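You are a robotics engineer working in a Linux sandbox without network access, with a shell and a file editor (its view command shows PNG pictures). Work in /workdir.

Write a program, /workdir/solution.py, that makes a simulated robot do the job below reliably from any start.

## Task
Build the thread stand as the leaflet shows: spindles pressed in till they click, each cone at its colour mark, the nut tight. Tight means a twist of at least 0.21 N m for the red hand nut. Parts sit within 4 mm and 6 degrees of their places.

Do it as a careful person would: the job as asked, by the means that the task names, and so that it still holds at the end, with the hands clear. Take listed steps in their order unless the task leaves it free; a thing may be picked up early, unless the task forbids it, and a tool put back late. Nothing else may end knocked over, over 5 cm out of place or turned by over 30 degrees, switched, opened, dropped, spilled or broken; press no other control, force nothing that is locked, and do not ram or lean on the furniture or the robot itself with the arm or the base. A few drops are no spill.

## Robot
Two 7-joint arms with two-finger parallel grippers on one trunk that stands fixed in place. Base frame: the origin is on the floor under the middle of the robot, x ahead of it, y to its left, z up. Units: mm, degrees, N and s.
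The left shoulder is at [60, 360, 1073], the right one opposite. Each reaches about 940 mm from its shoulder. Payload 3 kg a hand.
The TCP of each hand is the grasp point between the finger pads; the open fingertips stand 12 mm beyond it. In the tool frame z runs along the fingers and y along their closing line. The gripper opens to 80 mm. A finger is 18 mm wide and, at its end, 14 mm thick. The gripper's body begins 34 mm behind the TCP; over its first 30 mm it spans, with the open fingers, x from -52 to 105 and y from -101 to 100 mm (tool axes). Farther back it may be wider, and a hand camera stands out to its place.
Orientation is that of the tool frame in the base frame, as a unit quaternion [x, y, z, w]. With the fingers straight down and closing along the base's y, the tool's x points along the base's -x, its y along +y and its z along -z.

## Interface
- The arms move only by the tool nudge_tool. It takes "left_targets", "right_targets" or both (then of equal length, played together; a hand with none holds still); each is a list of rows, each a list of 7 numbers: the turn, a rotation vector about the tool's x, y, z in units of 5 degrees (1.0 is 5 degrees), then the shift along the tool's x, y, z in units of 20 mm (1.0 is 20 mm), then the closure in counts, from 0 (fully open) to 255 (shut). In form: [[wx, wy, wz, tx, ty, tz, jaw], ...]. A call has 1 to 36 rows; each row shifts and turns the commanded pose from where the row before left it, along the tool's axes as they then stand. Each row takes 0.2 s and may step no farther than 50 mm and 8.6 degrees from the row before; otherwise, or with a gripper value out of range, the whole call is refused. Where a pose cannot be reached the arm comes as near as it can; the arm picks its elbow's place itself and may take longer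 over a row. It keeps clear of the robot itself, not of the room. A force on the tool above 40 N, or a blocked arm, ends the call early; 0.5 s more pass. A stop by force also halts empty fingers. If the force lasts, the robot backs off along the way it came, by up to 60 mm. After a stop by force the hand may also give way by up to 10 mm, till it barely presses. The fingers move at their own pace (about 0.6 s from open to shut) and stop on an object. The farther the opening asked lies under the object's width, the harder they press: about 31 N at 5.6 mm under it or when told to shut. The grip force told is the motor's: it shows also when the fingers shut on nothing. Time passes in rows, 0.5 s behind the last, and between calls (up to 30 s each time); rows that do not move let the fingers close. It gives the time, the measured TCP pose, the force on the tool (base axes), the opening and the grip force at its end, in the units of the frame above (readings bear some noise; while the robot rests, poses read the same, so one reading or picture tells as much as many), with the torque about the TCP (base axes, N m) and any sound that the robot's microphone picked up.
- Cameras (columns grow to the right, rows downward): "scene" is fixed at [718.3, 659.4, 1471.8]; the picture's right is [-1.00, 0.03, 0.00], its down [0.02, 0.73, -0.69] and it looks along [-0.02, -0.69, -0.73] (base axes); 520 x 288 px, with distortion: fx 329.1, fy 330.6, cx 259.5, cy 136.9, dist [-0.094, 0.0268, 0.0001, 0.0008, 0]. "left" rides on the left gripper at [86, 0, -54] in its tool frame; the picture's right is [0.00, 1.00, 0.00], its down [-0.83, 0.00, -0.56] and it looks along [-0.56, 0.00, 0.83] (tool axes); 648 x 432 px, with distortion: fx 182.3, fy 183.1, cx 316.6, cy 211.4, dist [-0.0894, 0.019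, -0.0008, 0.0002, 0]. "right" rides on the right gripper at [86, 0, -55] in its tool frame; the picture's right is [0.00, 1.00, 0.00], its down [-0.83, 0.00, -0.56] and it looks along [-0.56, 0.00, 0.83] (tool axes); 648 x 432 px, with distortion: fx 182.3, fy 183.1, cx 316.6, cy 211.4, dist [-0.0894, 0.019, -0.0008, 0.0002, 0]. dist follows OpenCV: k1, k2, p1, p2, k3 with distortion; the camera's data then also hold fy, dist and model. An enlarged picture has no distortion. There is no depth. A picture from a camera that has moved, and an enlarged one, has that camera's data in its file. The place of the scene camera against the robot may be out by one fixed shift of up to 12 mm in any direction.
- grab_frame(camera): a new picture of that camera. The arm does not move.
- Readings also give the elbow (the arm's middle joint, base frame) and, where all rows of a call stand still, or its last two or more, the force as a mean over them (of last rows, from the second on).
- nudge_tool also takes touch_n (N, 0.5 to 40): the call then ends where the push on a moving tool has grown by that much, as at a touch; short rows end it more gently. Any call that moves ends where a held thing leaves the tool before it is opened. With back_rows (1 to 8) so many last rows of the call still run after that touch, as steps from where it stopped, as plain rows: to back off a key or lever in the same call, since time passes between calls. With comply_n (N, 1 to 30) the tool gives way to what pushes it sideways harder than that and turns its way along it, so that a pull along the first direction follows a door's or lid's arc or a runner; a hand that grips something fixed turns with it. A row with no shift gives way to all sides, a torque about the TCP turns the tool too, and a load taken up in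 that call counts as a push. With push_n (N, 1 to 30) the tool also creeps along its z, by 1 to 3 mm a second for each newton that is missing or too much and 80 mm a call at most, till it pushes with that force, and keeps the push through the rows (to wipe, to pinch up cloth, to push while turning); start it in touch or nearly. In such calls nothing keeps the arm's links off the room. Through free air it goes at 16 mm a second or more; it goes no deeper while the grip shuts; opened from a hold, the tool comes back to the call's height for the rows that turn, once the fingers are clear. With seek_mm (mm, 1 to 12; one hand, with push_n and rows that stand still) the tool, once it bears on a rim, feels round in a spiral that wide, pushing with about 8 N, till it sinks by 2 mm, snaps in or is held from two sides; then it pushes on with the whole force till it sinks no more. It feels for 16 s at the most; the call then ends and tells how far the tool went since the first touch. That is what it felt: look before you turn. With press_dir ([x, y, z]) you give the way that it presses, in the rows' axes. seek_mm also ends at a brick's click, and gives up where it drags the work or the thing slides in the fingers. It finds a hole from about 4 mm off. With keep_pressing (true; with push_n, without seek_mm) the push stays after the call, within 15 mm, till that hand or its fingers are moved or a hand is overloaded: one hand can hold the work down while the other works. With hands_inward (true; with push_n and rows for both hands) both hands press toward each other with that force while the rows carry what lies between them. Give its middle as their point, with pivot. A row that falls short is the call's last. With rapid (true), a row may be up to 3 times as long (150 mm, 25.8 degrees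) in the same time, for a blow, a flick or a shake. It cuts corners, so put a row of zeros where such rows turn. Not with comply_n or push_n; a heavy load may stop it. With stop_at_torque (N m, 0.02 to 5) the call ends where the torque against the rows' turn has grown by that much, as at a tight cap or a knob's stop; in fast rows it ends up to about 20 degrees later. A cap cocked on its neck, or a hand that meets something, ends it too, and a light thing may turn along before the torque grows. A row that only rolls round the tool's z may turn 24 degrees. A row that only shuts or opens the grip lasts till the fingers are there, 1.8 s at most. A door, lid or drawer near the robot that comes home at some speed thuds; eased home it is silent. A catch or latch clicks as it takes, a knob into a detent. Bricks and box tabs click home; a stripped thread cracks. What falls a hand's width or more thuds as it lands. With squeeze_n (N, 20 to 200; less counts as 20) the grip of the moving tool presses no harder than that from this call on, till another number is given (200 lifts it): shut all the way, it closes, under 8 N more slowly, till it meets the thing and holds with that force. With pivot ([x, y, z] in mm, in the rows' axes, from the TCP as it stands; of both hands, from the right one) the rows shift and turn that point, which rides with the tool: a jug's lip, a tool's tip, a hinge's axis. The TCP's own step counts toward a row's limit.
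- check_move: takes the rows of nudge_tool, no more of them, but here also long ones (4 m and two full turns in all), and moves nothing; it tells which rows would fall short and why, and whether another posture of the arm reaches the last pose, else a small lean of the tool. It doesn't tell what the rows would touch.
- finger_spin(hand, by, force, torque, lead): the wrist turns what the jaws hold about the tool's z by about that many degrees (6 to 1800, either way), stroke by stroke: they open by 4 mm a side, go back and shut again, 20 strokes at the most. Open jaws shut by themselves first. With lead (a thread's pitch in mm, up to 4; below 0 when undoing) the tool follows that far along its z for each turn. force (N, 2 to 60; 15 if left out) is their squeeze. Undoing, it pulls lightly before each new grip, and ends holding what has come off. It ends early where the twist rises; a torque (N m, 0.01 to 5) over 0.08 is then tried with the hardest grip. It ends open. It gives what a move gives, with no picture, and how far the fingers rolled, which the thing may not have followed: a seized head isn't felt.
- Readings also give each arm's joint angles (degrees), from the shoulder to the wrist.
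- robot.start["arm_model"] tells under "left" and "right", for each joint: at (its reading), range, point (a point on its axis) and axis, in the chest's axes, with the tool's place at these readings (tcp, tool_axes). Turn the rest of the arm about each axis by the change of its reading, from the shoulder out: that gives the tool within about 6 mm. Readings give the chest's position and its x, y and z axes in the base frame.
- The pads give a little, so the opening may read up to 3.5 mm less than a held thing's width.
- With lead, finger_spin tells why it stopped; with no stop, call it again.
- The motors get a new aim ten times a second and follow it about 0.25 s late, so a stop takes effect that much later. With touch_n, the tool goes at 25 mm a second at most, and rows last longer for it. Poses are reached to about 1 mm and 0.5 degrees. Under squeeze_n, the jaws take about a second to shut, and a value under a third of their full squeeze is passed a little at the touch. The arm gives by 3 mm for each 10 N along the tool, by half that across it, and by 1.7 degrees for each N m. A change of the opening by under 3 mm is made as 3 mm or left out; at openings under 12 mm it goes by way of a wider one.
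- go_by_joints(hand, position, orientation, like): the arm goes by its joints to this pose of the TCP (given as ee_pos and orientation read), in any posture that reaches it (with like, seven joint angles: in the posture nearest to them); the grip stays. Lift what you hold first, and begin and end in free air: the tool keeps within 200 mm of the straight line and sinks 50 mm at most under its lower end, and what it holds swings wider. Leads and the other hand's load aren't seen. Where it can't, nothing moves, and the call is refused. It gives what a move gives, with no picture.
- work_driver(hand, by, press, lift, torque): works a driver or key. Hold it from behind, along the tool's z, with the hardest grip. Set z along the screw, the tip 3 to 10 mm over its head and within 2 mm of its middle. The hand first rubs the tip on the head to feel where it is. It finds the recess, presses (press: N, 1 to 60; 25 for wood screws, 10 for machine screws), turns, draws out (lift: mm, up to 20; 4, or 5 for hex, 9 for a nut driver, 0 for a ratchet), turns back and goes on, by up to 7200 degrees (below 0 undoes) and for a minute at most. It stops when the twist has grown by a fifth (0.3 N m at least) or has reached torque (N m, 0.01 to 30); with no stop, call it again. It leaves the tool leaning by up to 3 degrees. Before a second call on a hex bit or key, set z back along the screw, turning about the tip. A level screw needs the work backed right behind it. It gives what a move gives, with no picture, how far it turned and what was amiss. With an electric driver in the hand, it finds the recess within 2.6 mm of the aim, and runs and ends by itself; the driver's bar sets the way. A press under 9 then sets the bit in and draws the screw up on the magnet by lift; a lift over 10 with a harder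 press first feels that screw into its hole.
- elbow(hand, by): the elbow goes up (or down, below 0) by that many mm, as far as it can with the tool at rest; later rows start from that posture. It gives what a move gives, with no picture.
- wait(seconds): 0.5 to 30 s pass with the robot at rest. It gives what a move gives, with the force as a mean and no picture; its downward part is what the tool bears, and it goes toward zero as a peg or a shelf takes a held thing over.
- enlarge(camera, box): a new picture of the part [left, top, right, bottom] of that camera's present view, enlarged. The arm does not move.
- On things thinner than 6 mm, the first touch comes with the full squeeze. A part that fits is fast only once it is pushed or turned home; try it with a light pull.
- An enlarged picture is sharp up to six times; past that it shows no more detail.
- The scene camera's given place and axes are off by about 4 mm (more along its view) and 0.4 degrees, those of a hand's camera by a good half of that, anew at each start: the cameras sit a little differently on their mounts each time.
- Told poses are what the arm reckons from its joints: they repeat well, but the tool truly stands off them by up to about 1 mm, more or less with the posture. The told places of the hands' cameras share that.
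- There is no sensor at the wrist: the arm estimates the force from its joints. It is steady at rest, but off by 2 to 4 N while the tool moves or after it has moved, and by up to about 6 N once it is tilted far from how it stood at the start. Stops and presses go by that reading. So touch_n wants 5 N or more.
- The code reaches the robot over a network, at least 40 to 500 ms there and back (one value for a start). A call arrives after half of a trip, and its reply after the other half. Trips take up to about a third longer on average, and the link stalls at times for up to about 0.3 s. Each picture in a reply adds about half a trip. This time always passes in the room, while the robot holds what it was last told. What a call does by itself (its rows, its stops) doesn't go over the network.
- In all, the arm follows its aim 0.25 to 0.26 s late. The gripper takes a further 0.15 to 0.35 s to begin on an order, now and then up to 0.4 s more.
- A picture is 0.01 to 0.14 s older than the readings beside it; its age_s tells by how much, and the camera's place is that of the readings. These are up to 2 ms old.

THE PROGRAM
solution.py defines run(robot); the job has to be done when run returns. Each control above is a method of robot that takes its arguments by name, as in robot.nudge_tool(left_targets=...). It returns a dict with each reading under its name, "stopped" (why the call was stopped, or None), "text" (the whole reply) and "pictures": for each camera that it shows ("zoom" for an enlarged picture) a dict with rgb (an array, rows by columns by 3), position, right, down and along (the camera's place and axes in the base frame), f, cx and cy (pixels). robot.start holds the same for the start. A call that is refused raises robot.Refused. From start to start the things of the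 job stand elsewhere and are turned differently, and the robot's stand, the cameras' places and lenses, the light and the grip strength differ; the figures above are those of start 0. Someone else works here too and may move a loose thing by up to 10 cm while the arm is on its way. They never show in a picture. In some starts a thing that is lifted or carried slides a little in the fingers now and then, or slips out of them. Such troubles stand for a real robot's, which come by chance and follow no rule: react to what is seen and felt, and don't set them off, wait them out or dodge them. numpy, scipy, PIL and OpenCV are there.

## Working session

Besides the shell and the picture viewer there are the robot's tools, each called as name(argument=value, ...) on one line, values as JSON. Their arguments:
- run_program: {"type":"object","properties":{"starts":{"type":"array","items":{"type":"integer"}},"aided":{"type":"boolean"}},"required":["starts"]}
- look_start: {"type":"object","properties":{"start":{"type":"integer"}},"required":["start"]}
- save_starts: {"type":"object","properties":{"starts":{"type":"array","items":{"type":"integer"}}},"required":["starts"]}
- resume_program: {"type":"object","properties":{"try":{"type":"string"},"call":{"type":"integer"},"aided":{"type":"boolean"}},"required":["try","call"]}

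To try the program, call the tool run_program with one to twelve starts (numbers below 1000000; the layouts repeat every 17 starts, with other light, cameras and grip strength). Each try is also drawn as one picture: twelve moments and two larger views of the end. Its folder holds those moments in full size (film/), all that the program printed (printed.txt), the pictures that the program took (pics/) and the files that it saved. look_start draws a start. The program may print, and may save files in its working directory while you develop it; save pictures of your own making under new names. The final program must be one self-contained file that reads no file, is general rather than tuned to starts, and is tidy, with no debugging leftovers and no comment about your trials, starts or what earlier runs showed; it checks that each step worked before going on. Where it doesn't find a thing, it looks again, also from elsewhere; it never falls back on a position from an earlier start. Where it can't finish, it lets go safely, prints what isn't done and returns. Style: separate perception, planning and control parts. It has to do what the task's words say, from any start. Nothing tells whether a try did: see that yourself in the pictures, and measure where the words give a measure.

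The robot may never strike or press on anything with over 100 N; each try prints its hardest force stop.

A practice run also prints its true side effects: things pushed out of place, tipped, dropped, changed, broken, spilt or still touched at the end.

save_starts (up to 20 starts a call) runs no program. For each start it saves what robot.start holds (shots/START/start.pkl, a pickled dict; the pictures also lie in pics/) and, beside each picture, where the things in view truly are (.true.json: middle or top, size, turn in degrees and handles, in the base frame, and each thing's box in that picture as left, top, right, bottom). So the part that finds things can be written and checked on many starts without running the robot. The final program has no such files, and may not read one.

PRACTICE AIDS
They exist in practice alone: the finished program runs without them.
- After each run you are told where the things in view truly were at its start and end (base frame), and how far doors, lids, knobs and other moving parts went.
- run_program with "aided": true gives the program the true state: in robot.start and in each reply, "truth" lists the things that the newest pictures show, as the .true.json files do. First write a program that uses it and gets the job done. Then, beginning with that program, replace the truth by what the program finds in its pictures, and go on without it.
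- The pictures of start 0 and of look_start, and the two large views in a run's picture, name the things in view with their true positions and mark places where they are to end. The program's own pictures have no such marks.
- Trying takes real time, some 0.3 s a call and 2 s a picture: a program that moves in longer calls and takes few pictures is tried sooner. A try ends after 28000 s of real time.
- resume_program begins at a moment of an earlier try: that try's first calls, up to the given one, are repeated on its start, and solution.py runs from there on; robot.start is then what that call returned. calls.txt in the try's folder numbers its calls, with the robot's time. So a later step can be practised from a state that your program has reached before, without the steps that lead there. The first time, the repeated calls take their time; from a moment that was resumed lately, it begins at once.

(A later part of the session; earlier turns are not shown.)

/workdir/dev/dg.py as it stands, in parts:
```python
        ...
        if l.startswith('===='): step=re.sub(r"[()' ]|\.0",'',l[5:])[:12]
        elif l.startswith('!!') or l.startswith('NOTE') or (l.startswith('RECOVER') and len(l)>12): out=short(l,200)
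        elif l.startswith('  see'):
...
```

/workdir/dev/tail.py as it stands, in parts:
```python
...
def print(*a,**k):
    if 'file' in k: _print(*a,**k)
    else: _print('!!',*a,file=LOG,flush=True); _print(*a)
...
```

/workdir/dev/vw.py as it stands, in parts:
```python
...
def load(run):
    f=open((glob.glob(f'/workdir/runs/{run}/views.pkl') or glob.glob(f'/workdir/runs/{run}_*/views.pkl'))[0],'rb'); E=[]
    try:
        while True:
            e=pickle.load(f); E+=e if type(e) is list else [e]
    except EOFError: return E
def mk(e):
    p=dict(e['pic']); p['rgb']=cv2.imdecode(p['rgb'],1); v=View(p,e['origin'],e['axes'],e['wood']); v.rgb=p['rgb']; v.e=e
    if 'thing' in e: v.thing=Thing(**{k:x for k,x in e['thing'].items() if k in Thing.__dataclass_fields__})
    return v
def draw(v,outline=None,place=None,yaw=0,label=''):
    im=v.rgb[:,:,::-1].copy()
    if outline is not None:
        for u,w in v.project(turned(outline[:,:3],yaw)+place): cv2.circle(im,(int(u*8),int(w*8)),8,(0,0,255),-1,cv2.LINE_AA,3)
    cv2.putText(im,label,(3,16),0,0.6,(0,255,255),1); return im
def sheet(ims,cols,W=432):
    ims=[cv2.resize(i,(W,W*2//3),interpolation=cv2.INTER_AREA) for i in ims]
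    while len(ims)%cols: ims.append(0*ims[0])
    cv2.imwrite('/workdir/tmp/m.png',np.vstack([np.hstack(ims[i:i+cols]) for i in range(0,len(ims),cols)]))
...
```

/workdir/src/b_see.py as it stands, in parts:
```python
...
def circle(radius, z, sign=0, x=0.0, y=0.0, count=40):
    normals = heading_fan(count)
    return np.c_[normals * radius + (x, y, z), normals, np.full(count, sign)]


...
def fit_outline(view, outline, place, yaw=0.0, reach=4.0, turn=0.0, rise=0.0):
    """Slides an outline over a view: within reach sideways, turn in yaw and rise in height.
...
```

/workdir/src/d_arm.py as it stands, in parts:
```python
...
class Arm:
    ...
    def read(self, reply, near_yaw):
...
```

run_program(starts=[0,4,8,9,10,11,12,13], aided=true)

```text
start 0: the program ran to its end; ended at 1180 s after 536 calls; force stops 0; side effects: none; picture: runs/021_start0/film.png
truly, at the start (base frame, mm): stand base middle [803.0, 13.0, 762.0], turned -90.0 degrees; black cone plate middle [626.0, -218.0, 745.0], turned -85.0 degrees; cone holder middle [660.0, 133.0, 757.0], turned -86.0 degrees; red thread cone middle [603.0, 299.0, 794.0], turned -64.0 degrees; black cone plate middle [636.0, -297.0, 745.0], turned -88.0 degrees; cone holder middle [709.0, 57.0, 757.0], turned -94.0 degrees; white thread cone middle [817.0, 243.0, 794.0], turned -86.0 degrees; black cone plate middle [732.0, -222.0, 745.0], turned -82.0 degrees; cone holder middle [663.0, -51.0, 757.0], turned -113.0 degrees; blue thread cone middle [832.0, 333.0, 794.0], turned -119.0 degrees; black cone plate middle [720.0, -304.0, 745.0], turned -96.0 degrees; cone holder middle [681.0, -120.0, 757.0], turned -111.0 degrees; yellow thread cone middle [684.0, 206.0, 794.0], turned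 -89.0 degrees; square mast middle [839.0, -237.0, 851.0], turned -98.0 degrees; thread guide bar middle [599.0, -5.0, 746.0], turned -97.0 degrees; spindle middle [833.0, -281.0, 795.0], turned -98.0 degrees
truly, at the end (base frame, mm): stand base middle [803.0, 13.0, 762.0], turned -90.0 degrees; black cone plate middle [811.0, 137.0, 777.0], turned -55.0 degrees; red thread cone middle [813.0, 137.0, 836.0], turned -24.0 degrees; black cone plate middle [811.0, -110.0, 777.0], turned -19.0 degrees; white thread cone middle [811.0, 67.0, 836.0], turned -96.0 degrees; black cone plate middle [811.0, 65.0, 777.0], turned -67.0 degrees; blue thread cone middle [813.0, -38.0, 836.0], turned -148.0 degrees; black cone plate middle [812.0, -38.0, 777.0], turned -71.0 degrees; yellow thread cone middle [810.0, -110.0, 836.0], turned -109.0 degrees; square mast middle [811.0, 13.0, 862.0], turned -87.0 degrees; thread guide bar middle [811.0, 13.0, 952.0], turned 89.0 degrees; red hand nut middle [811.0, 13.0, 966.0], turned -136.0 degrees; pin block middle [827.0, -326.0, 752.0], turned -98.0 degrees
Trying again: there is no longer room for the hand at the holder.
[-0.02, 0.09, -0.03, 0.03, 0.01, 0.04, 0.01, 0.02, 0.03, 0.05, 0.01, 0.01, 0.01, -0.01, 0.01, 0.05, 0.03, 0.0, 0.03, 0.03, 0.06, 0.08, 0.09, 0.21, 0.2, 0.17, 0.17, 0.21]

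start 4: the program ran to its end; ended at 1232 s after 563 calls; force stops 0; side effects: none; picture: runs/021_start4/film.png
truly, at the start (base frame, mm): stand base middle [816.0, 12.0, 762.0], turned -101.0 degrees; black cone plate middle [647.0, -214.0, 745.0], turned -83.0 degrees; cone holder middle [653.0, 155.0, 757.0], turned -119.0 degrees; red thread cone middle [615.0, 288.0, 794.0], turned -127.0 degrees; black cone plate middle [561.0, -273.0, 745.0], turned -100.0 degrees; cone holder middle [652.0, 91.0, 757.0], turned -92.0 degrees; white thread cone middle [896.0, 255.0, 794.0], turned -89.0 degrees; black cone plate middle [729.0, -223.0, 745.0], turned -97.0 degrees; cone holder middle [636.0, -4.0, 757.0], turned -63.0 degrees; blue thread cone middle [807.0, 349.0, 794.0], turned -96.0 degrees; black cone plate middle [725.0, -339.0, 745.0], turned -73.0 degrees; cone holder middle [623.0, -97.0, 757.0], turned -110.0 degrees; yellow thread cone middle [732.0, 264.0, 794.0], turned -70.0 degrees; square mast middle [811.0, -208.0, 851.0], turned -74.0 degrees; thread guide bar middle [563.0, -70.0, 746.0], turned -89.0 degrees; spindle middle [824.0, -252.0, 795.0], turned -74.0 degrees
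truly, at the end (base frame, mm): stand base middle [816.0, 12.0, 762.0], turned -101.0 degrees; black cone plate middle [847.0, 133.0, 777.0], turned -54.0 degrees; red thread cone middle [846.0, 132.0, 836.0], turned -93.0 degrees; black cone plate middle [802.0, -111.0, 777.0], turned -47.0 degrees; white thread cone middle [836.0, 62.0, 836.0], turned -104.0 degrees; black cone plate middle [834.0, 62.0, 777.0], turned -77.0 degrees; blue thread cone middle [816.0, -41.0, 836.0], turned -111.0 degrees; black cone plate middle [814.0, -40.0, 777.0], turned -55.0 degrees; yellow thread cone middle [803.0, -111.0, 836.0], turned -130.0 degrees; square mast middle [824.0, 11.0, 862.0], turned -100.0 degrees; thread guide bar middle [824.0, 11.0, 952.0], turned 80.0 degrees; red hand nut middle [824.0, 11.0, 966.0], turned 176.0 degrees; pin block middle [836.0, -295.0, 752.0], turned -74.0 degrees
Trying again: the fingers did not close on the plate.
Trying again: the plate is no longer where it was.
[-0.13, 0.12, -0.16, 0.1, -0.05, -0.14, 0.18, 0.07, 0.01, 0.12, -0.08, 0.0, 0.01, -0.03, -0.02, -0.06, 0.03, 0.03, 0.18, 0.01, -0.01, -0.11, 0.01, 0.02, -0.01, 0.02, 0.01, 0.04, 0.9, 0.49, 0.44, 0.51, 0.64, 0.45, 0.58]

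start 8: the program ran to its end; ended at 417 s after 179 calls; force stops 0; side effects: none; picture: runs/021_start8/film.png
truly, at the start (base frame, mm): stand base middle [811.0, 9.0, 762.0], turned -80.0 degrees; black cone plate middle [606.0, -189.0, 745.0], turned -90.0 degrees; cone holder middle [628.0, 90.0, 757.0], turned -61.0 degrees; red thread cone middle [581.0, 308.0, 794.0], turned -101.0 degrees; black cone plate middle [620.0, -304.0, 745.0], turned -83.0 degrees; cone holder middle [686.0, 49.0, 757.0], turned -78.0 degrees; white thread cone middle [839.0, 234.0, 794.0], turned -91.0 degrees; black cone plate middle [685.0, -218.0, 745.0], turned -96.0 degrees; cone holder middle [642.0, -39.0, 757.0], turned -94.0 degrees; blue thread cone middle [881.0, 317.0, 794.0], turned -78.0 degrees; black cone plate middle [736.0, -343.0, 745.0], turned -80.0 degrees; cone holder middle [623.0, -125.0, 757.0], turned -100.0 degrees; yellow thread cone middle [720.0, 243.0, 794.0], turned -79.0 degrees; square mast middle [834.0, -220.0, 851.0], turned -92.0 degrees; thread guide bar middle [563.0, -5.0, 746.0], turned -84.0 degrees; spindle middle [833.0, -265.0, 795.0], turned -92.0 degrees
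truly, at the end (base frame, mm): stand base middle [811.0, 9.0, 762.0], turned -80.0 degrees; black cone plate middle [606.0, -189.0, 745.0], turned -90.0 degrees; cone holder middle [628.0, 90.0, 757.0], turned -61.0 degrees; red thread cone middle [581.0, 308.0, 794.0], turned -101.0 degrees; black cone plate middle [620.0, -304.0, 745.0], turned -83.0 degrees; cone holder middle [686.0, 49.0, 757.0], turned -78.0 degrees; white thread cone middle [839.0, 234.0, 794.0], turned -91.0 degrees; black cone plate middle [685.0, -218.0, 745.0], turned -96.0 degrees; cone holder middle [642.0, -39.0, 757.0], turned -94.0 degrees; blue thread cone middle [881.0, 317.0, 794.0], turned -78.0 degrees; black cone plate middle [736.0, -343.0, 745.0], turned -80.0 degrees; cone holder middle [623.0, -125.0, 757.0], turned -100.0 degrees; yellow thread cone middle [720.0, 243.0, 794.0], turned -79.0 degrees; square mast middle [834.0, -220.0, 851.0], turned -92.0 degrees; thread guide bar middle [563.0, -5.0, 746.0], turned -84.0 degrees; spindle middle [947.0, -120.0, 745.0], turned 8.0 degrees
Trying again: the hand was stopped on its way.
Trying again: the spindle is no longer where it was.
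Trying again: the spindle is no longer where it was.
Trying again: the spindle is no longer where it was.
Trying again: the spindle is no longer where it was.
Trying again: the spindle is no longer where it was.
Trying again: the fingers did not close on the spindle.
Trying again: the fingers did not close on the spindle.
 Lost(f"the {colour} {kind} could not be fitted")
<run_path>.Lost: the  spindle could not be fitted

start 9: the program ran to its end; ended at 1454 s after 562 calls; force stops 0; side effects: none; picture: runs/021_start9/film.png
truly, at the start (base frame, mm): stand base middle [797.0, 15.0, 762.0], turned -80.0 degrees; black cone plate middle [622.0, -194.0, 745.0], turned -68.0 degrees; cone holder middle [674.0, 85.0, 757.0], turned -87.0 degrees; red thread cone middle [682.0, 366.0, 794.0], turned -81.0 degrees; black cone plate middle [636.0, -345.0, 745.0], turned -72.0 degrees; cone holder middle [670.0, 18.0, 757.0], turned -83.0 degrees; white thread cone middle [813.0, 234.0, 794.0], turned -99.0 degrees; black cone plate middle [703.0, -218.0, 745.0], turned -87.0 degrees; cone holder middle [673.0, -40.0, 757.0], turned -106.0 degrees; blue thread cone middle [758.0, 347.0, 794.0], turned -96.0 degrees; black cone plate middle [718.0, -298.0, 745.0], turned -88.0 degrees; cone holder middle [668.0, -116.0, 757.0], turned -91.0 degrees; yellow thread cone middle [681.0, 233.0, 794.0], turned -98.0 degrees; square mast middle [848.0, -266.0, 851.0], turned -103.0 degrees; thread guide bar middle [601.0, 26.0, 746.0], turned -82.0 degrees; spindle middle [838.0, -310.0, 795.0], turned -103.0 degrees
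truly, at the end (base frame, mm): stand base middle [797.0, 15.0, 762.0], turned -80.0 degrees; black cone plate middle [785.0, 139.0, 777.0], turned -48.0 degrees; red thread cone middle [785.0, 139.0, 836.0], turned -106.0 degrees; black cone plate middle [826.0, -106.0, 777.0], turned 5.0 degrees; white thread cone middle [797.0, 69.0, 836.0], turned -104.0 degrees; black cone plate middle [797.0, 67.0, 777.0], turned -38.0 degrees; blue thread cone middle [816.0, -34.0, 836.0], turned -140.0 degrees; black cone plate middle [815.0, -35.0, 777.0], turned -84.0 degrees; yellow thread cone middle [828.0, -106.0, 836.0], turned -123.0 degrees; square mast middle [805.0, 16.0, 862.0], turned -79.0 degrees; thread guide bar middle [805.0, 17.0, 952.0], turned 100.0 degrees; red hand nut middle [805.0, 16.0, 966.0], turned -113.0 degrees; pin block middle [828.0, -354.0, 752.0], turned -103.0 degrees
[0.04, 0.02, -0.01, 0.0, -0.15, -0.13, 0.02, 0.02, 0.05, 0.0, 0.02, 0.03, 0.03, -0.05, 0.0, -0.04, 0.02, 0.04, 0.11, 0.02, 0.01, 0.01, -0.04, 0.02, 0.21, 0.14, 0.09, 0.07, 0.1, 0.28, 0.25]

start 10: the program ran to its end; ended at 1202 s after 543 calls; force stops 0; side effects: none; picture: runs/021_start10/film.png
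truly, at the start (base frame, mm): stand base middle [772.0, 19.0, 762.0], turned -90.0 degrees; black cone plate middle [622.0, -193.0, 745.0], turned -88.0 degrees; cone holder middle [648.0, 110.0, 757.0], turned -94.0 degrees; red thread cone middle [708.0, 324.0, 794.0], turned -99.0 degrees; black cone plate middle [619.0, -320.0, 745.0], turned -101.0 degrees; cone holder middle [641.0, 51.0, 757.0], turned -95.0 degrees; white thread cone middle [942.0, 197.0, 794.0], turned -115.0 degrees; black cone plate middle [759.0, -199.0, 745.0], turned -101.0 degrees; cone holder middle [661.0, -39.0, 757.0], turned -113.0 degrees; blue thread cone middle [801.0, 372.0, 794.0], turned -103.0 degrees; black cone plate middle [758.0, -345.0, 745.0], turned -116.0 degrees; cone holder middle [680.0, -122.0, 757.0], turned -93.0 degrees; yellow thread cone middle [695.0, 236.0, 794.0], turned -93.0 degrees; square mast middle [859.0, -214.0, 851.0], turned -91.0 degrees; thread guide bar middle [582.0, 26.0, 746.0], turned -88.0 degrees; spindle middle [858.0, -259.0, 795.0], turned -91.0 degrees
truly, at the end (base frame, mm): stand base middle [772.0, 19.0, 762.0], turned -90.0 degrees; black cone plate middle [780.0, 142.0, 777.0], turned -59.0 degrees; red thread cone middle [780.0, 142.0, 836.0], turned -56.0 degrees; black cone plate middle [781.0, -33.0, 777.0], turned -76.0 degrees; white thread cone middle [780.0, 71.0, 836.0], turned -125.0 degrees; black cone plate middle [781.0, -105.0, 777.0], turned -95.0 degrees; blue thread cone middle [779.0, -34.0, 836.0], turned -133.0 degrees; black cone plate middle [781.0, 71.0, 777.0], turned -85.0 degrees; yellow thread cone middle [783.0, -105.0, 836.0], turned -119.0 degrees; square mast middle [780.0, 19.0,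 862.0], turned -89.0 degrees; thread guide bar middle [780.0, 19.0, 952.0], turned 90.0 degrees; red hand nut middle [780.0, 19.0, 966.0], turned -129.0 degrees; pin block middle [858.0, -304.0, 752.0], turned -91.0 degrees
Trying again: the holder is no longer where it was.
Trying again: the hand was stopped on its way.
[0.04, 0.06, -0.01, 0.04, 0.14, -0.01, 0.01, 0.0, 0.03, -0.12, -0.23, 0.01, -0.02, 0.01, 0.03, 0.02, -0.03, 0.0, 0.01, -0.06, 0.02, 0.05, 0.38, 0.19, 0.36, 0.45, 0.43, 0.35]

start 11: the program ran to its end; ended at 680 s after 287 calls; force stops 0; side effects: none; picture: runs/021_start11/film.png
truly, at the start (base frame, mm): stand base middle [802.0, 17.0, 762.0], turned -89.0 degrees; black cone plate middle [645.0, -199.0, 745.0], turned -74.0 degrees; cone holder middle [675.0, 122.0, 757.0], turned -84.0 degrees; red thread cone middle [646.0, 316.0, 794.0], turned -114.0 degrees; black cone plate middle [598.0, -295.0, 745.0], turned -93.0 degrees; cone holder middle [688.0, 59.0, 757.0], turned -111.0 degrees; white thread cone middle [799.0, 250.0, 794.0], turned -86.0 degrees; black cone plate middle [748.0, -214.0, 745.0], turned -92.0 degrees; cone holder middle [705.0, -35.0, 757.0], turned -104.0 degrees; blue thread cone middle [750.0, 364.0, 794.0], turned -86.0 degrees; black cone plate middle [721.0, -341.0, 745.0], turned -87.0 degrees; cone holder middle [691.0, -100.0, 757.0], turned -91.0 degrees; yellow thread cone middle [693.0, 192.0, 794.0], turned -83.0 degrees; square mast middle [831.0, -198.0, 851.0], turned -75.0 degrees; thread guide bar middle [587.0, -5.0, 746.0], turned -98.0 degrees; spindle middle [842.0, -241.0, 795.0], turned -75.0 degrees
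truly, at the end (base frame, mm): stand base middle [802.0, 17.0, 762.0], turned -89.0 degrees; black cone plate middle [810.0, 141.0, 777.0], turned -43.0 degrees; cone holder middle [811.0, -35.0, 799.0], turned -103.0 degrees; red thread cone middle [646.0, 316.0, 794.0], turned -114.0 degrees; black cone plate middle [809.0, 69.0, 777.0], turned -46.0 degrees; cone holder middle [812.0, -108.0, 799.0], turned -141.0 degrees; white thread cone middle [799.0, 250.0, 794.0], turned -86.0 degrees; black cone plate middle [810.0, -35.0, 777.0], turned -101.0 degrees; cone holder middle [810.0, 69.0, 799.0], turned -67.0 degrees; blue thread cone middle [750.0, 364.0, 794.0], turned -86.0 degrees; black cone plate middle [812.0, -108.0, 777.0], turned -27.0 degrees; cone holder middle [809.0, 141.0, 799.0], turned -64.0 degrees; yellow thread cone middle [693.0, 192.0, 794.0], turned -83.0 degrees; square mast middle [831.0, -198.0, 851.0], turned -75.0 degrees; thread guide bar middle [587.0, -5.0, 746.0], turned -98.0 degrees; spindle middle [812.0, -108.0, 806.0], turned -115.0 degrees
Trying again: the holder has not gone all the way down.
Trying again: the holder is no longer where it was.
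st(f"the {colour} {kind} is nowhere to be seen")
<run_path>.Lost: the  holder is nowhere to be seen

start 12: the program ran to its end; ended at 1198 s after 528 calls; force stops 0; side effects: none; picture: runs/021_start12/film.png
truly, at the start (base frame, mm): stand base middle [777.0, 8.0, 762.0], turned -93.0 degrees; black cone plate middle [562.0, -176.0, 745.0], turned -93.0 degrees; cone holder middle [662.0, 145.0, 757.0], turned -88.0 degrees; red thread cone middle [646.0, 344.0, 794.0], turned -73.0 degrees; black cone plate middle [583.0, -281.0, 745.0], turned -71.0 degrees; cone holder middle [662.0, 77.0, 757.0], turned -106.0 degrees; white thread cone middle [805.0, 225.0, 794.0], turned -81.0 degrees; black cone plate middle [642.0, -177.0, 745.0], turned -88.0 degrees; cone holder middle [638.0, -36.0, 757.0], turned -71.0 degrees; blue thread cone middle [807.0, 319.0, 794.0], turned -93.0 degrees; black cone plate middle [720.0, -335.0, 745.0], turned -76.0 degrees; cone holder middle [742.0, -192.0, 757.0], turned -74.0 degrees; yellow thread cone middle [689.0, 258.0, 794.0], turned -90.0 degrees; square mast middle [851.0, -211.0, 851.0], turned -95.0 degrees; thread guide bar middle [556.0, 35.0, 746.0], turned -90.0 degrees; spindle middle [847.0, -256.0, 795.0], turned -95.0 degrees
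truly, at the end (base frame, mm): stand base middle [777.0, 8.0, 762.0], turned -93.0 degrees; black cone plate middle [792.0, 131.0, 777.0], turned -70.0 degrees; red thread cone middle [792.0, 130.0, 836.0], turned -36.0 degrees; black cone plate middle [783.0, -45.0, 777.0], turned -24.0 degrees; white thread cone middle [790.0, 60.0, 836.0], turned -93.0 degrees; black cone plate middle [780.0, -117.0, 777.0], turned -34.0 degrees; blue thread cone middle [782.0, -43.0, 836.0], turned -115.0 degrees; black cone plate middle [788.0, 59.0, 777.0], turned -48.0 degrees; yellow thread cone middle [781.0, -117.0, 836.0], turned -112.0 degrees; square mast middle [785.0, 7.0, 862.0], turned -92.0 degrees; thread guide bar middle [785.0, 8.0, 952.0], turned 88.0 degrees; red hand nut middle [785.0, 7.0, 966.0], turned -122.0 degrees; pin block middle [843.0, -301.0, 752.0], turned -95.0 degrees
Trying again: there is no longer room for the hand at the holder.
Trying again: the hand was stopped on its way.
[-0.16, -0.06, 0.03, 0.16, 0.1, 0.14, 0.02, 0.01, 0.03, 0.01, 0.17, 0.02, 0.02, 0.02, 0.0, -0.02, 0.0, 0.0, 0.0, 0.0, 0.17, 0.17, 0.18, 0.11, 0.08, 0.03]

start 13: the program ran to its end; ended at 1221 s after 554 calls; force stops 0; side effects: none; picture: runs/021_start13/film.png
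truly, at the start (base frame, mm): stand base middle [785.0, 22.0, 762.0], turned -83.0 degrees; black cone plate middle [597.0, -220.0, 745.0], turned -69.0 degrees; cone holder middle [665.0, 99.0, 757.0], turned -120.0 degrees; red thread cone middle [624.0, 354.0, 794.0], turned -78.0 degrees; black cone plate middle [608.0, -333.0, 745.0], turned -98.0 degrees; cone holder middle [657.0, 21.0, 757.0], turned -86.0 degrees; white thread cone middle [837.0, 231.0, 794.0], turned -87.0 degrees; black cone plate middle [702.0, -195.0, 745.0], turned -84.0 degrees; cone holder middle [650.0, -32.0, 757.0], turned -88.0 degrees; blue thread cone middle [830.0, 329.0, 794.0], turned -79.0 degrees; black cone plate middle [703.0, -319.0, 745.0], turned -65.0 degrees; cone holder middle [636.0, -121.0, 757.0], turned -109.0 degrees; yellow thread cone middle [725.0, 246.0, 794.0], turned -69.0 degrees; square mast middle [827.0, -224.0, 851.0], turned -78.0 degrees; thread guide bar middle [571.0, -28.0, 746.0], turned -84.0 degrees; spindle middle [836.0, -268.0, 795.0], turned -78.0 degrees
truly, at the end (base frame, mm): stand base middle [785.0, 22.0, 762.0], turned -83.0 degrees; black cone plate middle [787.0, 74.0, 777.0], turned -47.0 degrees; red thread cone middle [779.0, 147.0, 836.0], turned -30.0 degrees; black cone plate middle [808.0, -101.0, 777.0], turned -28.0 degrees; white thread cone middle [786.0, 76.0, 836.0], turned -104.0 degrees; black cone plate middle [779.0, 146.0, 777.0], turned -62.0 degrees; blue thread cone middle [799.0, -28.0, 836.0], turned -112.0 degrees; black cone plate middle [800.0, -29.0, 777.0], turned -78.0 degrees; yellow thread cone middle [808.0, -101.0, 836.0], turned -91.0 degrees; square mast middle [793.0, 23.0, 862.0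], turned -81.0 degrees; thread guide bar middle [793.0, 23.0, 952.0], turned 97.0 degrees; red hand nut middle [793.0, 23.0, 966.0], turned -138.0 degrees; pin block middle [845.0, -312.0, 752.0], turned -78.0 degrees
[0.0, 0.05, 0.0, 0.0, -0.05, 0.01, -0.01, 0.01, 0.08, 0.02, 0.02, -0.08, 0.01, 0.0, 0.01, 0.0, -0.05, -0.01, -0.07, 0.02, -0.07, 0.02, 0.06, 0.48, 0.6, 0.54, 0.51, 0.52, 0.41]
```

```bash
cd /workdir && for s in 12 4; do echo "# $s"; n=$(grep -n '^!! \[' runs/021_start$s/log.txt | cut -d: -f1); sed -n "$((n-14)),$((n+8))p" runs/021_start$s/log.txt | sed -E "s/  +/ /g; s/\[ /[/g; s/ \]/]/g; s/\.0([], ])/\1/g" | cut -c1-150; done; cat runs/021_start12/printed.txt | tail -5 | cut -c1-300; tail -3 runs/021_start12/calls.txt | cut -c1-300; ls runs/021_start12
```

```text
# 12
 501 r [784.5 8. 975.8 -47.5 30.2] e [0.1 0.5 -0.2 0. -0.] F [-0.3 0.5 -0.1] T 0.13 g 28.6 q58,0 
 502 r grip 42 41.6 [784.6 8.4 975.6 -47.5 30.1] F [-0.4 1.2 0.1] T -0.05 
 503 r [784.6 6.1 975.8 57.5 30.2] e [-0.1 0.4 -0.2 -0. 0.2] F [0.4 -0.4 -1.3] T 0.12 g 41.6 q51,43 
 504 r grip 0 29.2 [784.5 6.5 975.4 57.5 30.3] F [0.7 -0.5 -1.5] T 0.14 
 505 r [784.5 8. 975.8 -47.5 30.2] e [-0.2 0.5 0. 0.2 -0.2] F [0.8 -0.6 1.1] T 0.05 g 28.6 q57,0 
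 506 r grip 42 41.6 [784.2 8.6 975.8 -47.8 29.9] F [0.1 0.3 1.4] T -0.06 
 507 r [784.6 6.1 975.8 57.5 30.2] e [-0.1 1.1 0.4 0.2 0.1] F [0.7 -1.3 0.] T 0.14 g 41.6 q52,45 
 508 r grip 0 29.2 [784.6 7. 975.6 57.4 30.2] F [0.4 -0.8 -0.6] T 0.1 
 509 r [784.5 8. 975.8 -47.5 30.2] e [-0.3 1. -0.5 -0. -0.1] F [1. 0.3 0.7] T 0.14 g 28.6 q58,0 
 510 r grip 42 41.6 [784.2 9.1 975.3 -47.5 30.1] F [0.5 0.8 0.4] T 0.06 
 511 r [784.6 6.1 975.8 57.5 30.2] e [-0.3 1. -0.6 0.1 0.2] F [-0.2 -0.5 -0.3] T -0.04 g 41.6 q52,44 
 512 r grip 0 29.2 [784.2 7.4 975.2 57.5 30.5] F [0.1 -0.3 -0.1] T -0.05 
 513 r [784.5 8. 975.8 -47.5 30.2] e [-0.7 1.3 0.2 0.1 0.1] F [2.1 0.1 2.5] T -0.04 g 28.6 q57,0 
 514 r grip 42 41.6 [783.7 9.6 975. -47.9 30.3] F [0.6 0.8 0.6] T -0.07 
!! [-0.16, -0.06, 0.03, 0.16, 0.1, 0.14, 0.02, 0.01, 0.03, 0.01, 0.17, 0.02, 0.02, 0.02, 0, -0.02, 0, 0, 0, 0, 0.17, 0.17, 0.18, 0.11, 0.08, 0.03]
 515 r grip 44 44.6 [783.7 9.5 975.1 -47.9 30.3] F [0.6 0.9 0.6] T -0.07 
 516 r [755. 41.3 1002.7 -47.5 30.2] e [-0.7 1.2 -0.7 -0.4 0.1] F [1.6 0. 0.2] T -0.09 g 44.6 q55,0 
 see 109 nut [786.4 6.9 958.] d [-1.3 0.2 0.] yaw -2.5 q 0.89 []
 see 110 bar [785.1 7.1 946.] d [0.5 0.5 0.] yaw -5.5 q 0.77 [([785, 7], [946, 958], 85, 180)]
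 519 r [784.2 6.7 1002.7 26.8 30.] e [0.3 0.6 0.3 0.1 -0.1] F [1.4 -0.4 -1.1] T 0.17 g 44.6 q41,25 
 520 r [784.2 6.7 975. 26.8 30.] e [-0.3 0.4 -0.3 0.1 -0.1] F [0. 0.5 0.1] T 0.01 g 44.6 q43,22 touch 
 521 r grip 0 29.2 [784. 7.1 974.9 26.8 29.9] F [-0.2 0.3 0.3] T 0.02 
 522 r [784.3 6.5 974.7 29.8 29.9] e [-0.3 0.8 0.2 -0.1 -0.1] F [2.2 -0.7 0.1] T 0.13 g 29.2 q43,24 
# 4
 544 r [822.9 10.8 976.6 -25.6 29.8] e [-0.1 0.8 1.2 1. -0.1] F [0.2 -1.2 1.9] T 0.78 g 28.5 q58,-1 
 545 r grip 42 42.6 [822.8 11.1 977.9 -25.8 29.8] F [0.6 -1.2 2.4] T 0.27 
 546 r [823.3 9. 976.6 54.4 29.8] e [-0.4 0.7 1.3 0.2 -0.1] F [0.5 -0.7 -0.7] T 0.13 g 42.6 q56,35 
 547 r grip 0 28.9 [823. 9.4 977.7 54.3 29.7] F [0.4 -0.2 -0.2] T 0.12 
 548 r [822.9 10.8 976.6 -25.6 29.8] e [-0.9 1.5 1.7 0.5 -0.1] F [-2.8 1.1 4.7] T 0.85 g 28.1 q58,-2 
 549 r grip 42 42.2 [821.1 12.7 978.5 -25. 29.9] F [-0.7 0.8 1.5] T 0.21 
 550 r [823.3 9. 976.6 54.4 29.8] e [-0.5 -0.2 0.2 -0.2 -0.] F [1.9 0.1 1.6] T 0.11 g 42.2 q56,36 
 551 r grip 0 28.9 [823.1 8.5 976.7 54. 29.8] F [1.4 0. 0.3] T 0.22 
 552 r [822.9 10.8 976.6 -25.6 29.8] e [-0.9 2.3 1.2 0.3 0.] F [-2.5 -0.7 5.8] T 0.59 g 28.1 q58,-1 
 553 r grip 42 42.2 [821.5 13.7 977.9 -25.1 30.] F [-0.4 -0.4 3.] T 0.14 
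 554 r [823.3 9. 976.6 54.4 29.8] e [-0.4 -0. 0.2 0.1 0.1] F [-1.3 -1.8 1.1] T 0.03 g 42.2 q57,37 
 555 r grip 0 28.9 [823. 8.9 976.5 54.4 30.] F [-1.5 -2.9 1.2] T 0.08 
 556 r [822.9 10.8 976.6 -25.6 29.8] e [0.2 0.2 0.3 0.6 -0.2] F [0. -2.4 4.5] T 0.82 g 28.1 q58,0 
 557 r grip 42 42.2 [822.7 10.4 975.6 -26. 29.7] F [1.3 -0.3 2.8] T 0.24 
!! [-0.13, 0.12, -0.16, 0.1, -0.05, -0.14, 0.18, 0.07, 0.01, 0.12, -0.08, 0, 0.01, -0.03, -0.02, -0.06, 0.03, 0.03, 0.18, 0.01, -0.01, -0.11, 0.01, 0.
 558 r grip 44 42.2 [822.8 10.3 975.8 -26. 29.6] F [1.2 -0.3 2.8] T 0.24 
 559 r [781.6 31. 1002.7 -25.6 29.8] e [-0.1 0. -0.5 -0.3 -0.1] F [-0.1 -0.8 2.5] T 0.09 g 42.2 q48,0 
 see 112 nut [824.1 10.6 958.] d [0. -0.6 0.] yaw -10.5 q 0.87 []
 see 113 bar [824.1 10. 946.] d [0.6 -0.2 0.] yaw -10.1 q 0.82 [([824, 11], [946, 958], 80, 0)]
STEP 19 calls 561 time 1226.2
 562 r [700. -480. 1050. -20. 20.] e [-1.1 0.3 0.8 -0.1 0.] F [1.2 1.7 2.7] T 0.26 g 42.2 q10,-3 
FINAL [('stand base', [816, 12, 762], -101, 0), ('square mast', [824, 11, 862], -100, 0), ('thread guide bar', [824, 11, 952], 80, 0), ('red hand nut'
END 563 1231.7 real 1358 cpu 100
Trying again: there is no longer room for the hand at the holder.
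Trying again: the hand was stopped on its way.
[-0.16, -0.06, 0.03, 0.16, 0.1, 0.14, 0.02, 0.01, 0.03, 0.01, 0.17, 0.02, 0.02, 0.02, 0.0, -0.02, 0.0, 0.0, 0.0, 0.0, 0.17, 0.17, 0.18, 0.11, 0.08, 0.03]
526 1192.6 s enlarge
527 1197.2 s nudge_tool
528 1197.4 s grab_frame
calls.txt
film
film.png
log.txt
pics
printed.txt
solution.py
state_00.pkl
state_01.pkl
state_02.pkl
state_03.pkl
state_04.pkl
state_05.pkl
state_06.pkl
state_07.pkl
state_08.pkl
state_09.pkl
state_10.pkl
state_11.pkl
state_12.pkl
state_13.pkl
state_14.pkl
state_15.pkl
state_16.pkl
state_17.pkl
state_18.pkl
state_19.pkl
views.pkl
```

```bash
cd /workdir && for s in 0 4 9 10 12 13; do echo "# $s"; grep -E "PICK nut|see [0-9]+ nut \[.* 740" runs/021_start$s/log.txt | sed -E "s/  +/ /g; s/\[ /[/g; s/ \]/]/g; s/\.0([], ])/\1/g; s/Grip.*\) //" | cut -c1-150;  grep -E "held.*nut" runs/021_start$s/log.txt | head -1 | cut -c1-120; grep -A1 "^  see.* bar .*946" runs/021_start$s/log.txt | grep see | sed -n 2p | sed -E "s/  +/ /g"| cut -c1-120; done; python3 - <<'E'
import sys; sys.argv=['x']
exec(open('/workdir/dev/vw.py').read())
ims=[]
for run in ('021_start12','021_start4'):
    E=load(run)
    for i,e in enumerate(E):
        t=e.get('thing')
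        if t and t['kind']=='nut':
            print(run,i,t['place'].round(),[(x['yaw'],x['foot_top_z']) for x in e['truth'] if 'nut' in x['name']])
            if len(ims)<3: ims.append(draw(mk(e),label=str(i)))
sheet(ims,3,400)
E
```

```text
# 0
PICK nut [692.8 285.9 740.] [691.8 286. 757. -5. 30.] -> [809.8 14. 977.4 -25. 30.]
 see 105 nut [692.8 287. 740.] d [-0.5 -0.4 0.] yaw 0 q 0.71 []
 see 109 bar [811. 13.4 946. ] d [0.3 0.1 0. ] yaw -6.8 q 0.73 [([811.0, 13.0], [946.0, 958.0], 84.0, 0)]
# 4
PICK nut [579.7 128.1 740.] [579. 127.4 757. 45. 30.] -> [823.3 9.8 977.4 24.5 30.]
 see 109 nut [578.7 127.5 740.] d [0.1 -0.6 0.] yaw 0 q 0.80 []
 see 113 bar [824.1 10. 946. ] d [ 0.6 -0.2 0. ] yaw -10.1 q 0.82 [([824.0, 11.0], [946.0, 958.0], 80.0, 0)]
# 9
PICK nut [588.2 218.1 740.] [587.5 217.4 757. 45. 30.] -> [804. 16.2 977.4 24.8 30.]
 see 106 nut [587.5 219. 740.] d [0.1 -0.3 0.] yaw 0 q 0.83 []
 see 110 bar [805. 16.6 946. ] d [0.6 0.6 0. ] yaw 6.8 q 0.80 [([805.0, 16.0], [946.0, 958.0], 97.0, 0)]
# 10
PICK nut [617.5 216.7 740.] [616.8 216. 757. 45. 30.] -> [779.4 18.1 977.4 25.2 30.]
 see 108 nut [617.9 219.1 740.] d [0.1 -0.2 0.] yaw 0 q 0.82 []
 see 112 bar [780.4 18.6 946. ] d [0.1 0.6 0. ] yaw -2.0 q 0.75 [([780.0, 19.0], [946.0, 958.0], 88.0, 0)]
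# 12
PICK nut [602.5 264.6 740.] [601.8 263.8 757. 50. 30.] -> [784.4 6.6 977.4 27.5 30.]
 see 106 nut [602.5 264.3 740.] d [-0. -0.4 0.] yaw 0 q 0.81 []
 see 110 bar [785.1 7.1 946. ] d [0.5 0.5 0. ] yaw -5.5 q 0.77 [([785.0, 7.0], [946.0, 958.0], 85.0, 180)]
# 13
PICK nut [551.3 206.1 740.] [550.7 205.3 757. 50. 30.] -> [791.8 22.1 977.4 27.2 30.]
 see 106 nut [550. 206.2 740.] d [0. -0.6 0.] yaw 0 q 0.80 []
 see 110 bar [793. 22.9 946. ] d [0.2 0.3 0. ] yaw 4.2 q 0.82 [([793.0, 23.0], [946.0, 958.0], 94.0, 0)]
021_start12 106 [602. 264. 740.] []
021_start12 107 [  1.  -0. -17.] []
021_start12 109 [786.   7. 958.] []
021_start12 111 [785.   7. 958.] []
021_start4 109 [579. 128. 740.] []
021_start4 110 [  1.  -0. -18.] []
021_start4 112 [824.  11. 958.] []
```

View /workdir/tmp/m.png

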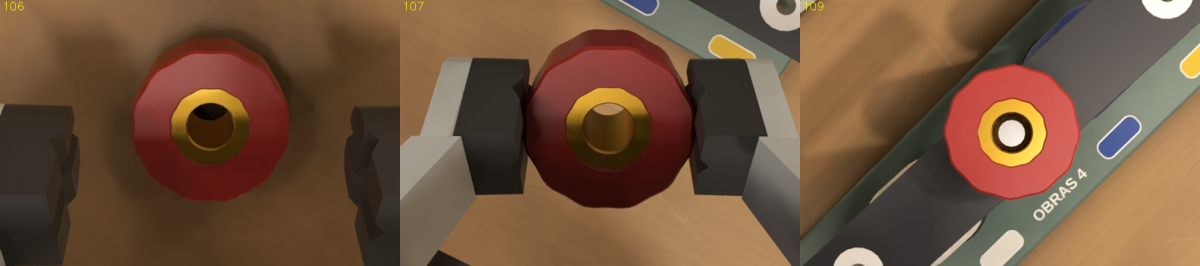

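```bash
cd /workdir && sed -i "s/elif l.startswith('!!') or/elif (l.startswith('!!') and not l.startswith('!! [')) or/" dev/dg.py && python3 dev/dg.py 021 | cut -c1-210; grep -h '"thread guide bar' -A12 shots/12/pics/000_scene.true.json | tr -d ' \n' | cut -c1-300; echo; grep -o "q[-0-9]*,[-0-9]*" runs/021*/log.txt | awk -F'[:q,]' '{a=$4<0?-$4:$4; if(a>m[$1])m[$1]=a} END{for(k in m)print k,m[k]}'
```

```text
## 021_start0 END 536 1180.0 real 1365 cpu 92
  holder,52 !! Trying again: there is no longer room for the hand at the holder.
  holder,52 see 60 holder [811. 65.8 782.] d [0.9 -0.4 4.1] yaw 0.0 q 0.86 [([811, 66], [782, 816], -78, 0)]
  cone,52,whit see 83 cone [-0.3 -0. -87.8] d [4.9 -0.8 6.] yaw 10.0 q 0.45 []
  cone,52,whit see 85 cone [4.6 -0.8 -81.8] d [-6.2 0.3 -6.] yaw 10.0 q 0.57 []
  cone,52,whit held off [-4.2  0.5 -5.6] tilt 2
## 021_start4 END 563 1231.7 real 1358 cpu 100
  plate,52 !! Trying again: the fingers did not close on the plate.
  plate,52 !! Trying again: the plate is no longer where it was.
  holder,124 see 61 holder [847.6 133.1 782.] d [1. 0.1 5.1] yaw -10.5 q 0.84 [([848, 133], [782, 816], -85, 0)]
  holder,52 see 66 holder [834.4 62.6 782.] d [0.5 -0.1 4.1] yaw -10.5 q 0.75 [([834, 62], [782, 816], -39, 0)]
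  nut, see 110 nut [1.5 -0. -17.6] d None q 0.38 []
## 021_start8 END 179 416.2 real 325 cpu 81
  spindle,-124 103 r [817.9 -97.5 861.4 -29.5 34.9] e [0.1 0.1 62.1 0.1 0.2] g 0.0 q47,-10 ['heard: thud', 'stopped in row 24 : the held thing left the tool
  spindle,-124 !! Trying again: the hand was stopped on its way.
  spindle,-124 RECOVER [('spindle', [947, -120, 745], 8, 90)]
  spindle,-124 see 28 spindle [904.5 -82.3 745.] d None q 0.34 []
  spindle,-124 !! Trying again: the spindle is no longer where it was.
  spindle,-124 RECOVER [('spindle', [947, -120, 745], 8, 90)]
  spindle,-124 see 32 spindle [886.5 -118.7 745.] d None q 0.30 []
  spindle,-124 !! Trying again: the spindle is no longer where it was.
  spindle,-124 RECOVER [('spindle', [947, -120, 745], 8, 90)]
  spindle,-124 see 36 spindle [886.8 -119.1 745.] d None q 0.31 []
  spindle,-124 !! Trying again: the spindle is no longer where it was.
  spindle,-124 RECOVER [('spindle', [947, -120, 745], 8, 90)]
  spindle,-124 see 40 spindle [886.7 -117.7 745.] d None q 0.29 []
  spindle,-124 !! Trying again: the spindle is no longer where it was.
  spindle,-124 RECOVER [('spindle', [947, -120, 745], 8, 90)]
  spindle,-124 see 44 spindle [886.3 -118.6 745.] d None q 0.29 []
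  spindle,-124 !! Trying again: the spindle is no longer where it was.
  spindle,-124 RECOVER [('spindle', [947, -120, 745], 8, 90)]
  spindle,-124 !! Trying again: the fingers did not close on the spindle.
  spindle,-124 RECOVER [('spindle', [947, -120, 745], 8, 90)]
  spindle,-124 !! Trying again: the fingers did not close on the spindle.
## 021_start9 END 562 1452.8 real 1442 cpu 100
  holder,52 see 58 holder [797.9 68.2 782.] d [-0.2 0.3 4.7] yaw 9.8 q 0.82 [([797, 68], [782, 816], -113, 0)]
  holder,-52 see 63 holder [814.3 -35.3 782.] d [-1. 0.2 4.1] yaw 9.8 q 0.85 [([814, -34], [782, 816], -96, 0)]
  holder,-124 see 68 holder [826.7 -105.9 782.] d [0.5 0.1 4.8] yaw 9.8 q 0.83 [([827, -106], [782, 816], -93, 0)]
## 021_start10 END 543 1201.6 real 1345 cpu 100
  plate,124 held off [-0.6  0.9 -0.1] tilt 3
  holder,124 see 53 holder [779.6 141.8 782.] d [-0. -0.1 4.7] yaw 0.2 q 0.81 [([780, 143], [782, 816], -93, 0)]
  holder,52 see 55 holder [679.5 -124. 740.] d None q 0.14 []
  holder,52 !! Trying again: the holder is no longer where it was.
  holder,-52 237 l [748.7 -15.3 895.8 -29.8 25.] e [-97. 57.5 -0.8 -0.4 -0.2] g 0.0 q30,23 ['heard: thud', 'stopped in row 8 : the held thing left the tool
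  holder,-52 !! Trying again: the hand was stopped on its way.
  cone,-52,blu see 81 cone [0. -0. -87.9] d [5.6 -0.2 6.7] yaw 0.0 q 0.49 []
  cone,-52,blu see 83 cone [5.6 -0.2 -81.2] d [-6.1 0.6 -6.1] yaw 0.0 q 0.54 []
  cone,-52,blu held off [-5.1  1.  -6.9] tilt 2
## 021_start11 END 287 675.0 real 483 cpu 87
  holder,-124 see 68 holder [811.6 -108.4 782.] d [0.2 1.1 10.2] yaw 0.8 q 0.80 [([812, -108], [782, 816], -141, 0)]
  holder,-124 !! Trying again: the holder has not gone all the way down.
  holder,-124 see 70 holder [811.8 -107.3 792.2] d None q 0.31 [([812, -108], [782, 816], -141, 0)]
  holder,-124 !! Trying again: the holder is no longer where it was.
## 021_start12 END 528 1197.2 real 1228 cpu 97
  holder,52 !! Trying again: there is no longer room for the hand at the holder.
  bar, 368 l [758.5 36.5 1000.2 267.5 34.8] e [-203.3 -1.1 -154.2 -178.1 0.2] g 0.0 q38,11 ['stopped in row 5 : the held thing left the tool
  bar, !! Trying again: the hand was stopped on its way.
  bar, RECOVER [('thread guide bar', [522, 34, 746], -91, 180)]
  bar, held off [ 0.7 -0.4 -0.1] tilt 180
## 021_start13 END 554 1220.4 real 1314 cpu 102
  cone,52,whit see 81 cone [-0.1 -0. -87.3] d [4.6 -0.1 5.2] yaw 5.0 q 0.47 []
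  cone,52,whit see 83 cone [4.5 -0.1 -82.1] d [-5.9 -0.3 -5.5] yaw 5.0 q 0.63 []
  cone,52,whit held off [-4.   0.1 -5.2] tilt 2
  cone,124,red see 89 cone [0.1 -0. -87.7] d [5.1 -0.6 5.8] yaw 0.0 q 0.48 []
  cone,124,red see 91 cone [5.2 -0.6 -81.9] d [-5.2 0.2 -6.] yaw 0.0 q 0.64 []
  cone,124,red held off [-4.9  0.7 -5.6] tilt 0
{"time_s":0.0,"things":[{"name":"standbase","centre":[777.0,8.0,762.0],"size":[320.0,110.0,44.0],"yaw":-93.0,"tilt":0,"foot_top_z":[740.0,784.0],"box":[187,98,287,141]},{"name":"blackconeplate","centre":[562.0,-176.0,745.0],"size":[56.0,56.0,10.0],"yaw":-93.0,"tilt":0,"foot_top_z":[740.0,750.0],"box

runs/021_start12/log.txt 52
runs/021_start11/log.txt 46
runs/021_start10/log.txt 49
runs/021_start0/log.txt 52
runs/021_start4/log.txt 47
runs/021_start13/log.txt 47
runs/021_start9/log.txt 48
runs/021_start8/log.txt 18
```

```bash
cd /workdir && cat > tmp/q.py <<'E'
import sys; sys.argv=['x']
exec(open('/workdir/dev/vw.py').read())
ims=[]
for run in ('021_start11','021_start4','021_start9','021_start13'):
    for i,e in enumerate(load(run)):
        t=e.get('thing')
        if t and t['kind']=='holder' and t['place'][2]>770 and e['rise']:
            v=mk(e); t=v.thing
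            R=np.arange(12.6,15.2,0.3)
            print(run,i,'D',round(v.origin[2]-816),[round(fit_outline(v,circle(r,34.),t.place,0,4.0)[2],2) for r in R])
            if (run,i) in(('021_start11',68),('021_start4',61)): ims.append(draw(v,label=str(i)))
for run in ('021_start12','021_start13'):
    for i,e in enumerate(load(run)):
        t=e.get('thing')
        if t and t['kind']=='bar' and t['place'][2]<741 and t['place'][2]>700: last=e
    ims.append(draw(mk(last),label=run))
sheet(ims,4,330)
E
python3 tmp/q.py
```

```text
021_start11 53 D 149 [0.36, 0.43, 0.61, 0.84, 0.68, 0.51, 0.45, 0.42, 0.41]
021_start11 58 D 149 [0.39, 0.47, 0.62, 0.85, 0.64, 0.52, 0.46, 0.44, 0.42]
021_start11 63 D 148 [0.35, 0.42, 0.57, 0.73, 0.65, 0.44, 0.37, 0.32, 0.3]
021_start11 68 D 193 [0.39, 0.41, 0.5, 0.61, 0.63, 0.79, 0.69, 0.48, 0.41]
021_start4 61 D 168 [0.37, 0.46, 0.64, 0.68, 0.84, 0.6, 0.48, 0.42, 0.38]
021_start4 66 D 154 [0.38, 0.47, 0.64, 0.68, 0.74, 0.56, 0.47, 0.42, 0.38]
021_start4 71 D 144 [0.39, 0.48, 0.63, 0.8, 0.58, 0.48, 0.44, 0.4, 0.4]
021_start4 76 D 155 [0.41, 0.49, 0.64, 0.77, 0.8, 0.58, 0.5, 0.49, 0.47]
021_start9 53 D 161 [0.42, 0.48, 0.62, 0.76, 0.8, 0.54, 0.49, 0.45, 0.43]
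021_start9 58 D 168 [0.44, 0.5, 0.62, 0.67, 0.82, 0.59, 0.53, 0.5, 0.48]
021_start9 63 D 165 [0.41, 0.47, 0.59, 0.71, 0.84, 0.59, 0.52, 0.49, 0.46]
021_start9 68 D 167 [0.45, 0.49, 0.62, 0.67, 0.83, 0.63, 0.56, 0.52, 0.51]
021_start13 53 D 150 [0.42, 0.49, 0.62, 0.83, 0.63, 0.53, 0.46, 0.44, 0.44]
021_start13 58 D 152 [0.39, 0.45, 0.61, 0.79, 0.71, 0.49, 0.41, 0.39, 0.36]
021_start13 63 D 154 [0.39, 0.45, 0.61, 0.8, 0.73, 0.55, 0.5, 0.47, 0.46]
021_start13 68 D 153 [0.37, 0.46, 0.6, 0.72, 0.76, 0.51, 0.43, 0.39, 0.35]
```

View /workdir/tmp/m.png

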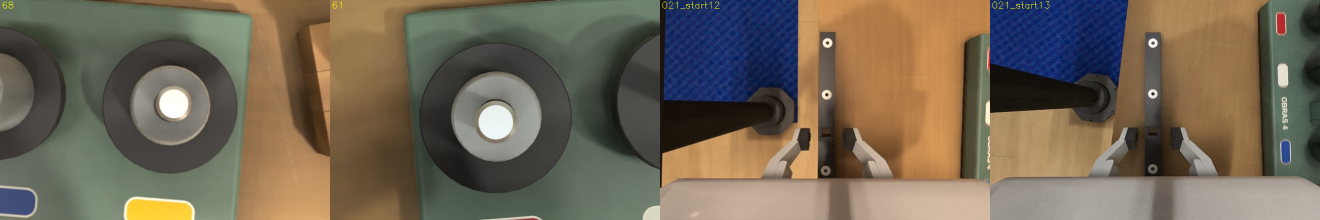

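```bash
cd /workdir
grep -n "survey\|^    [0-9]* [lr] \[" runs/021_start8/log.txt | sed -n '/ 103 r/,+6p' | sed -E "s/  +/ /g" | cut -c1-100; W=648 python3 dev/vw.py 021_start8 2 26 31
```

```text
112: 103 r [817.9 -97.5 861.4 -29.5 34.9] e [ 0.1 0.1 62.1 0.1 0.2] F [ 0.7 -1. 1.9] T 0.14 g 0.0 q4
115: 105 r [ 781.1 -110.5 980. 19.1 35. ] e [ 0.4 0. -0.3 -0.4 0.1] F [0.7 0.2 1.2] T 0.08 g 40.1 q3
116: survey 26 p4 h4 s1 c4 n1 b1 m1
120: 108 r [904.5 -82.3 873.7 5. 40. ] e [-0.2 -0. -0.3 0. -0.2] F [ 1.1 -0.6 0.8] T 0.17 g 23.9 q67
121: survey 27 p4 h4 s1 c4 n1 b1 m1
125: 111 r [ 700. -480. 1050. -20. 20.] e [ 0.3 -0.5 -0.7 0. -0. ] F [0.9 0.1 0.4] T 0.01 g 23.9 q10
126: 112 l [ 690. 230. 1010. 0. 25.] e [-0.9 0.1 -0.1 -0. -0.2] F [-1.5 -0.4 -0.5] T -0.26 g 80.0 q1
```

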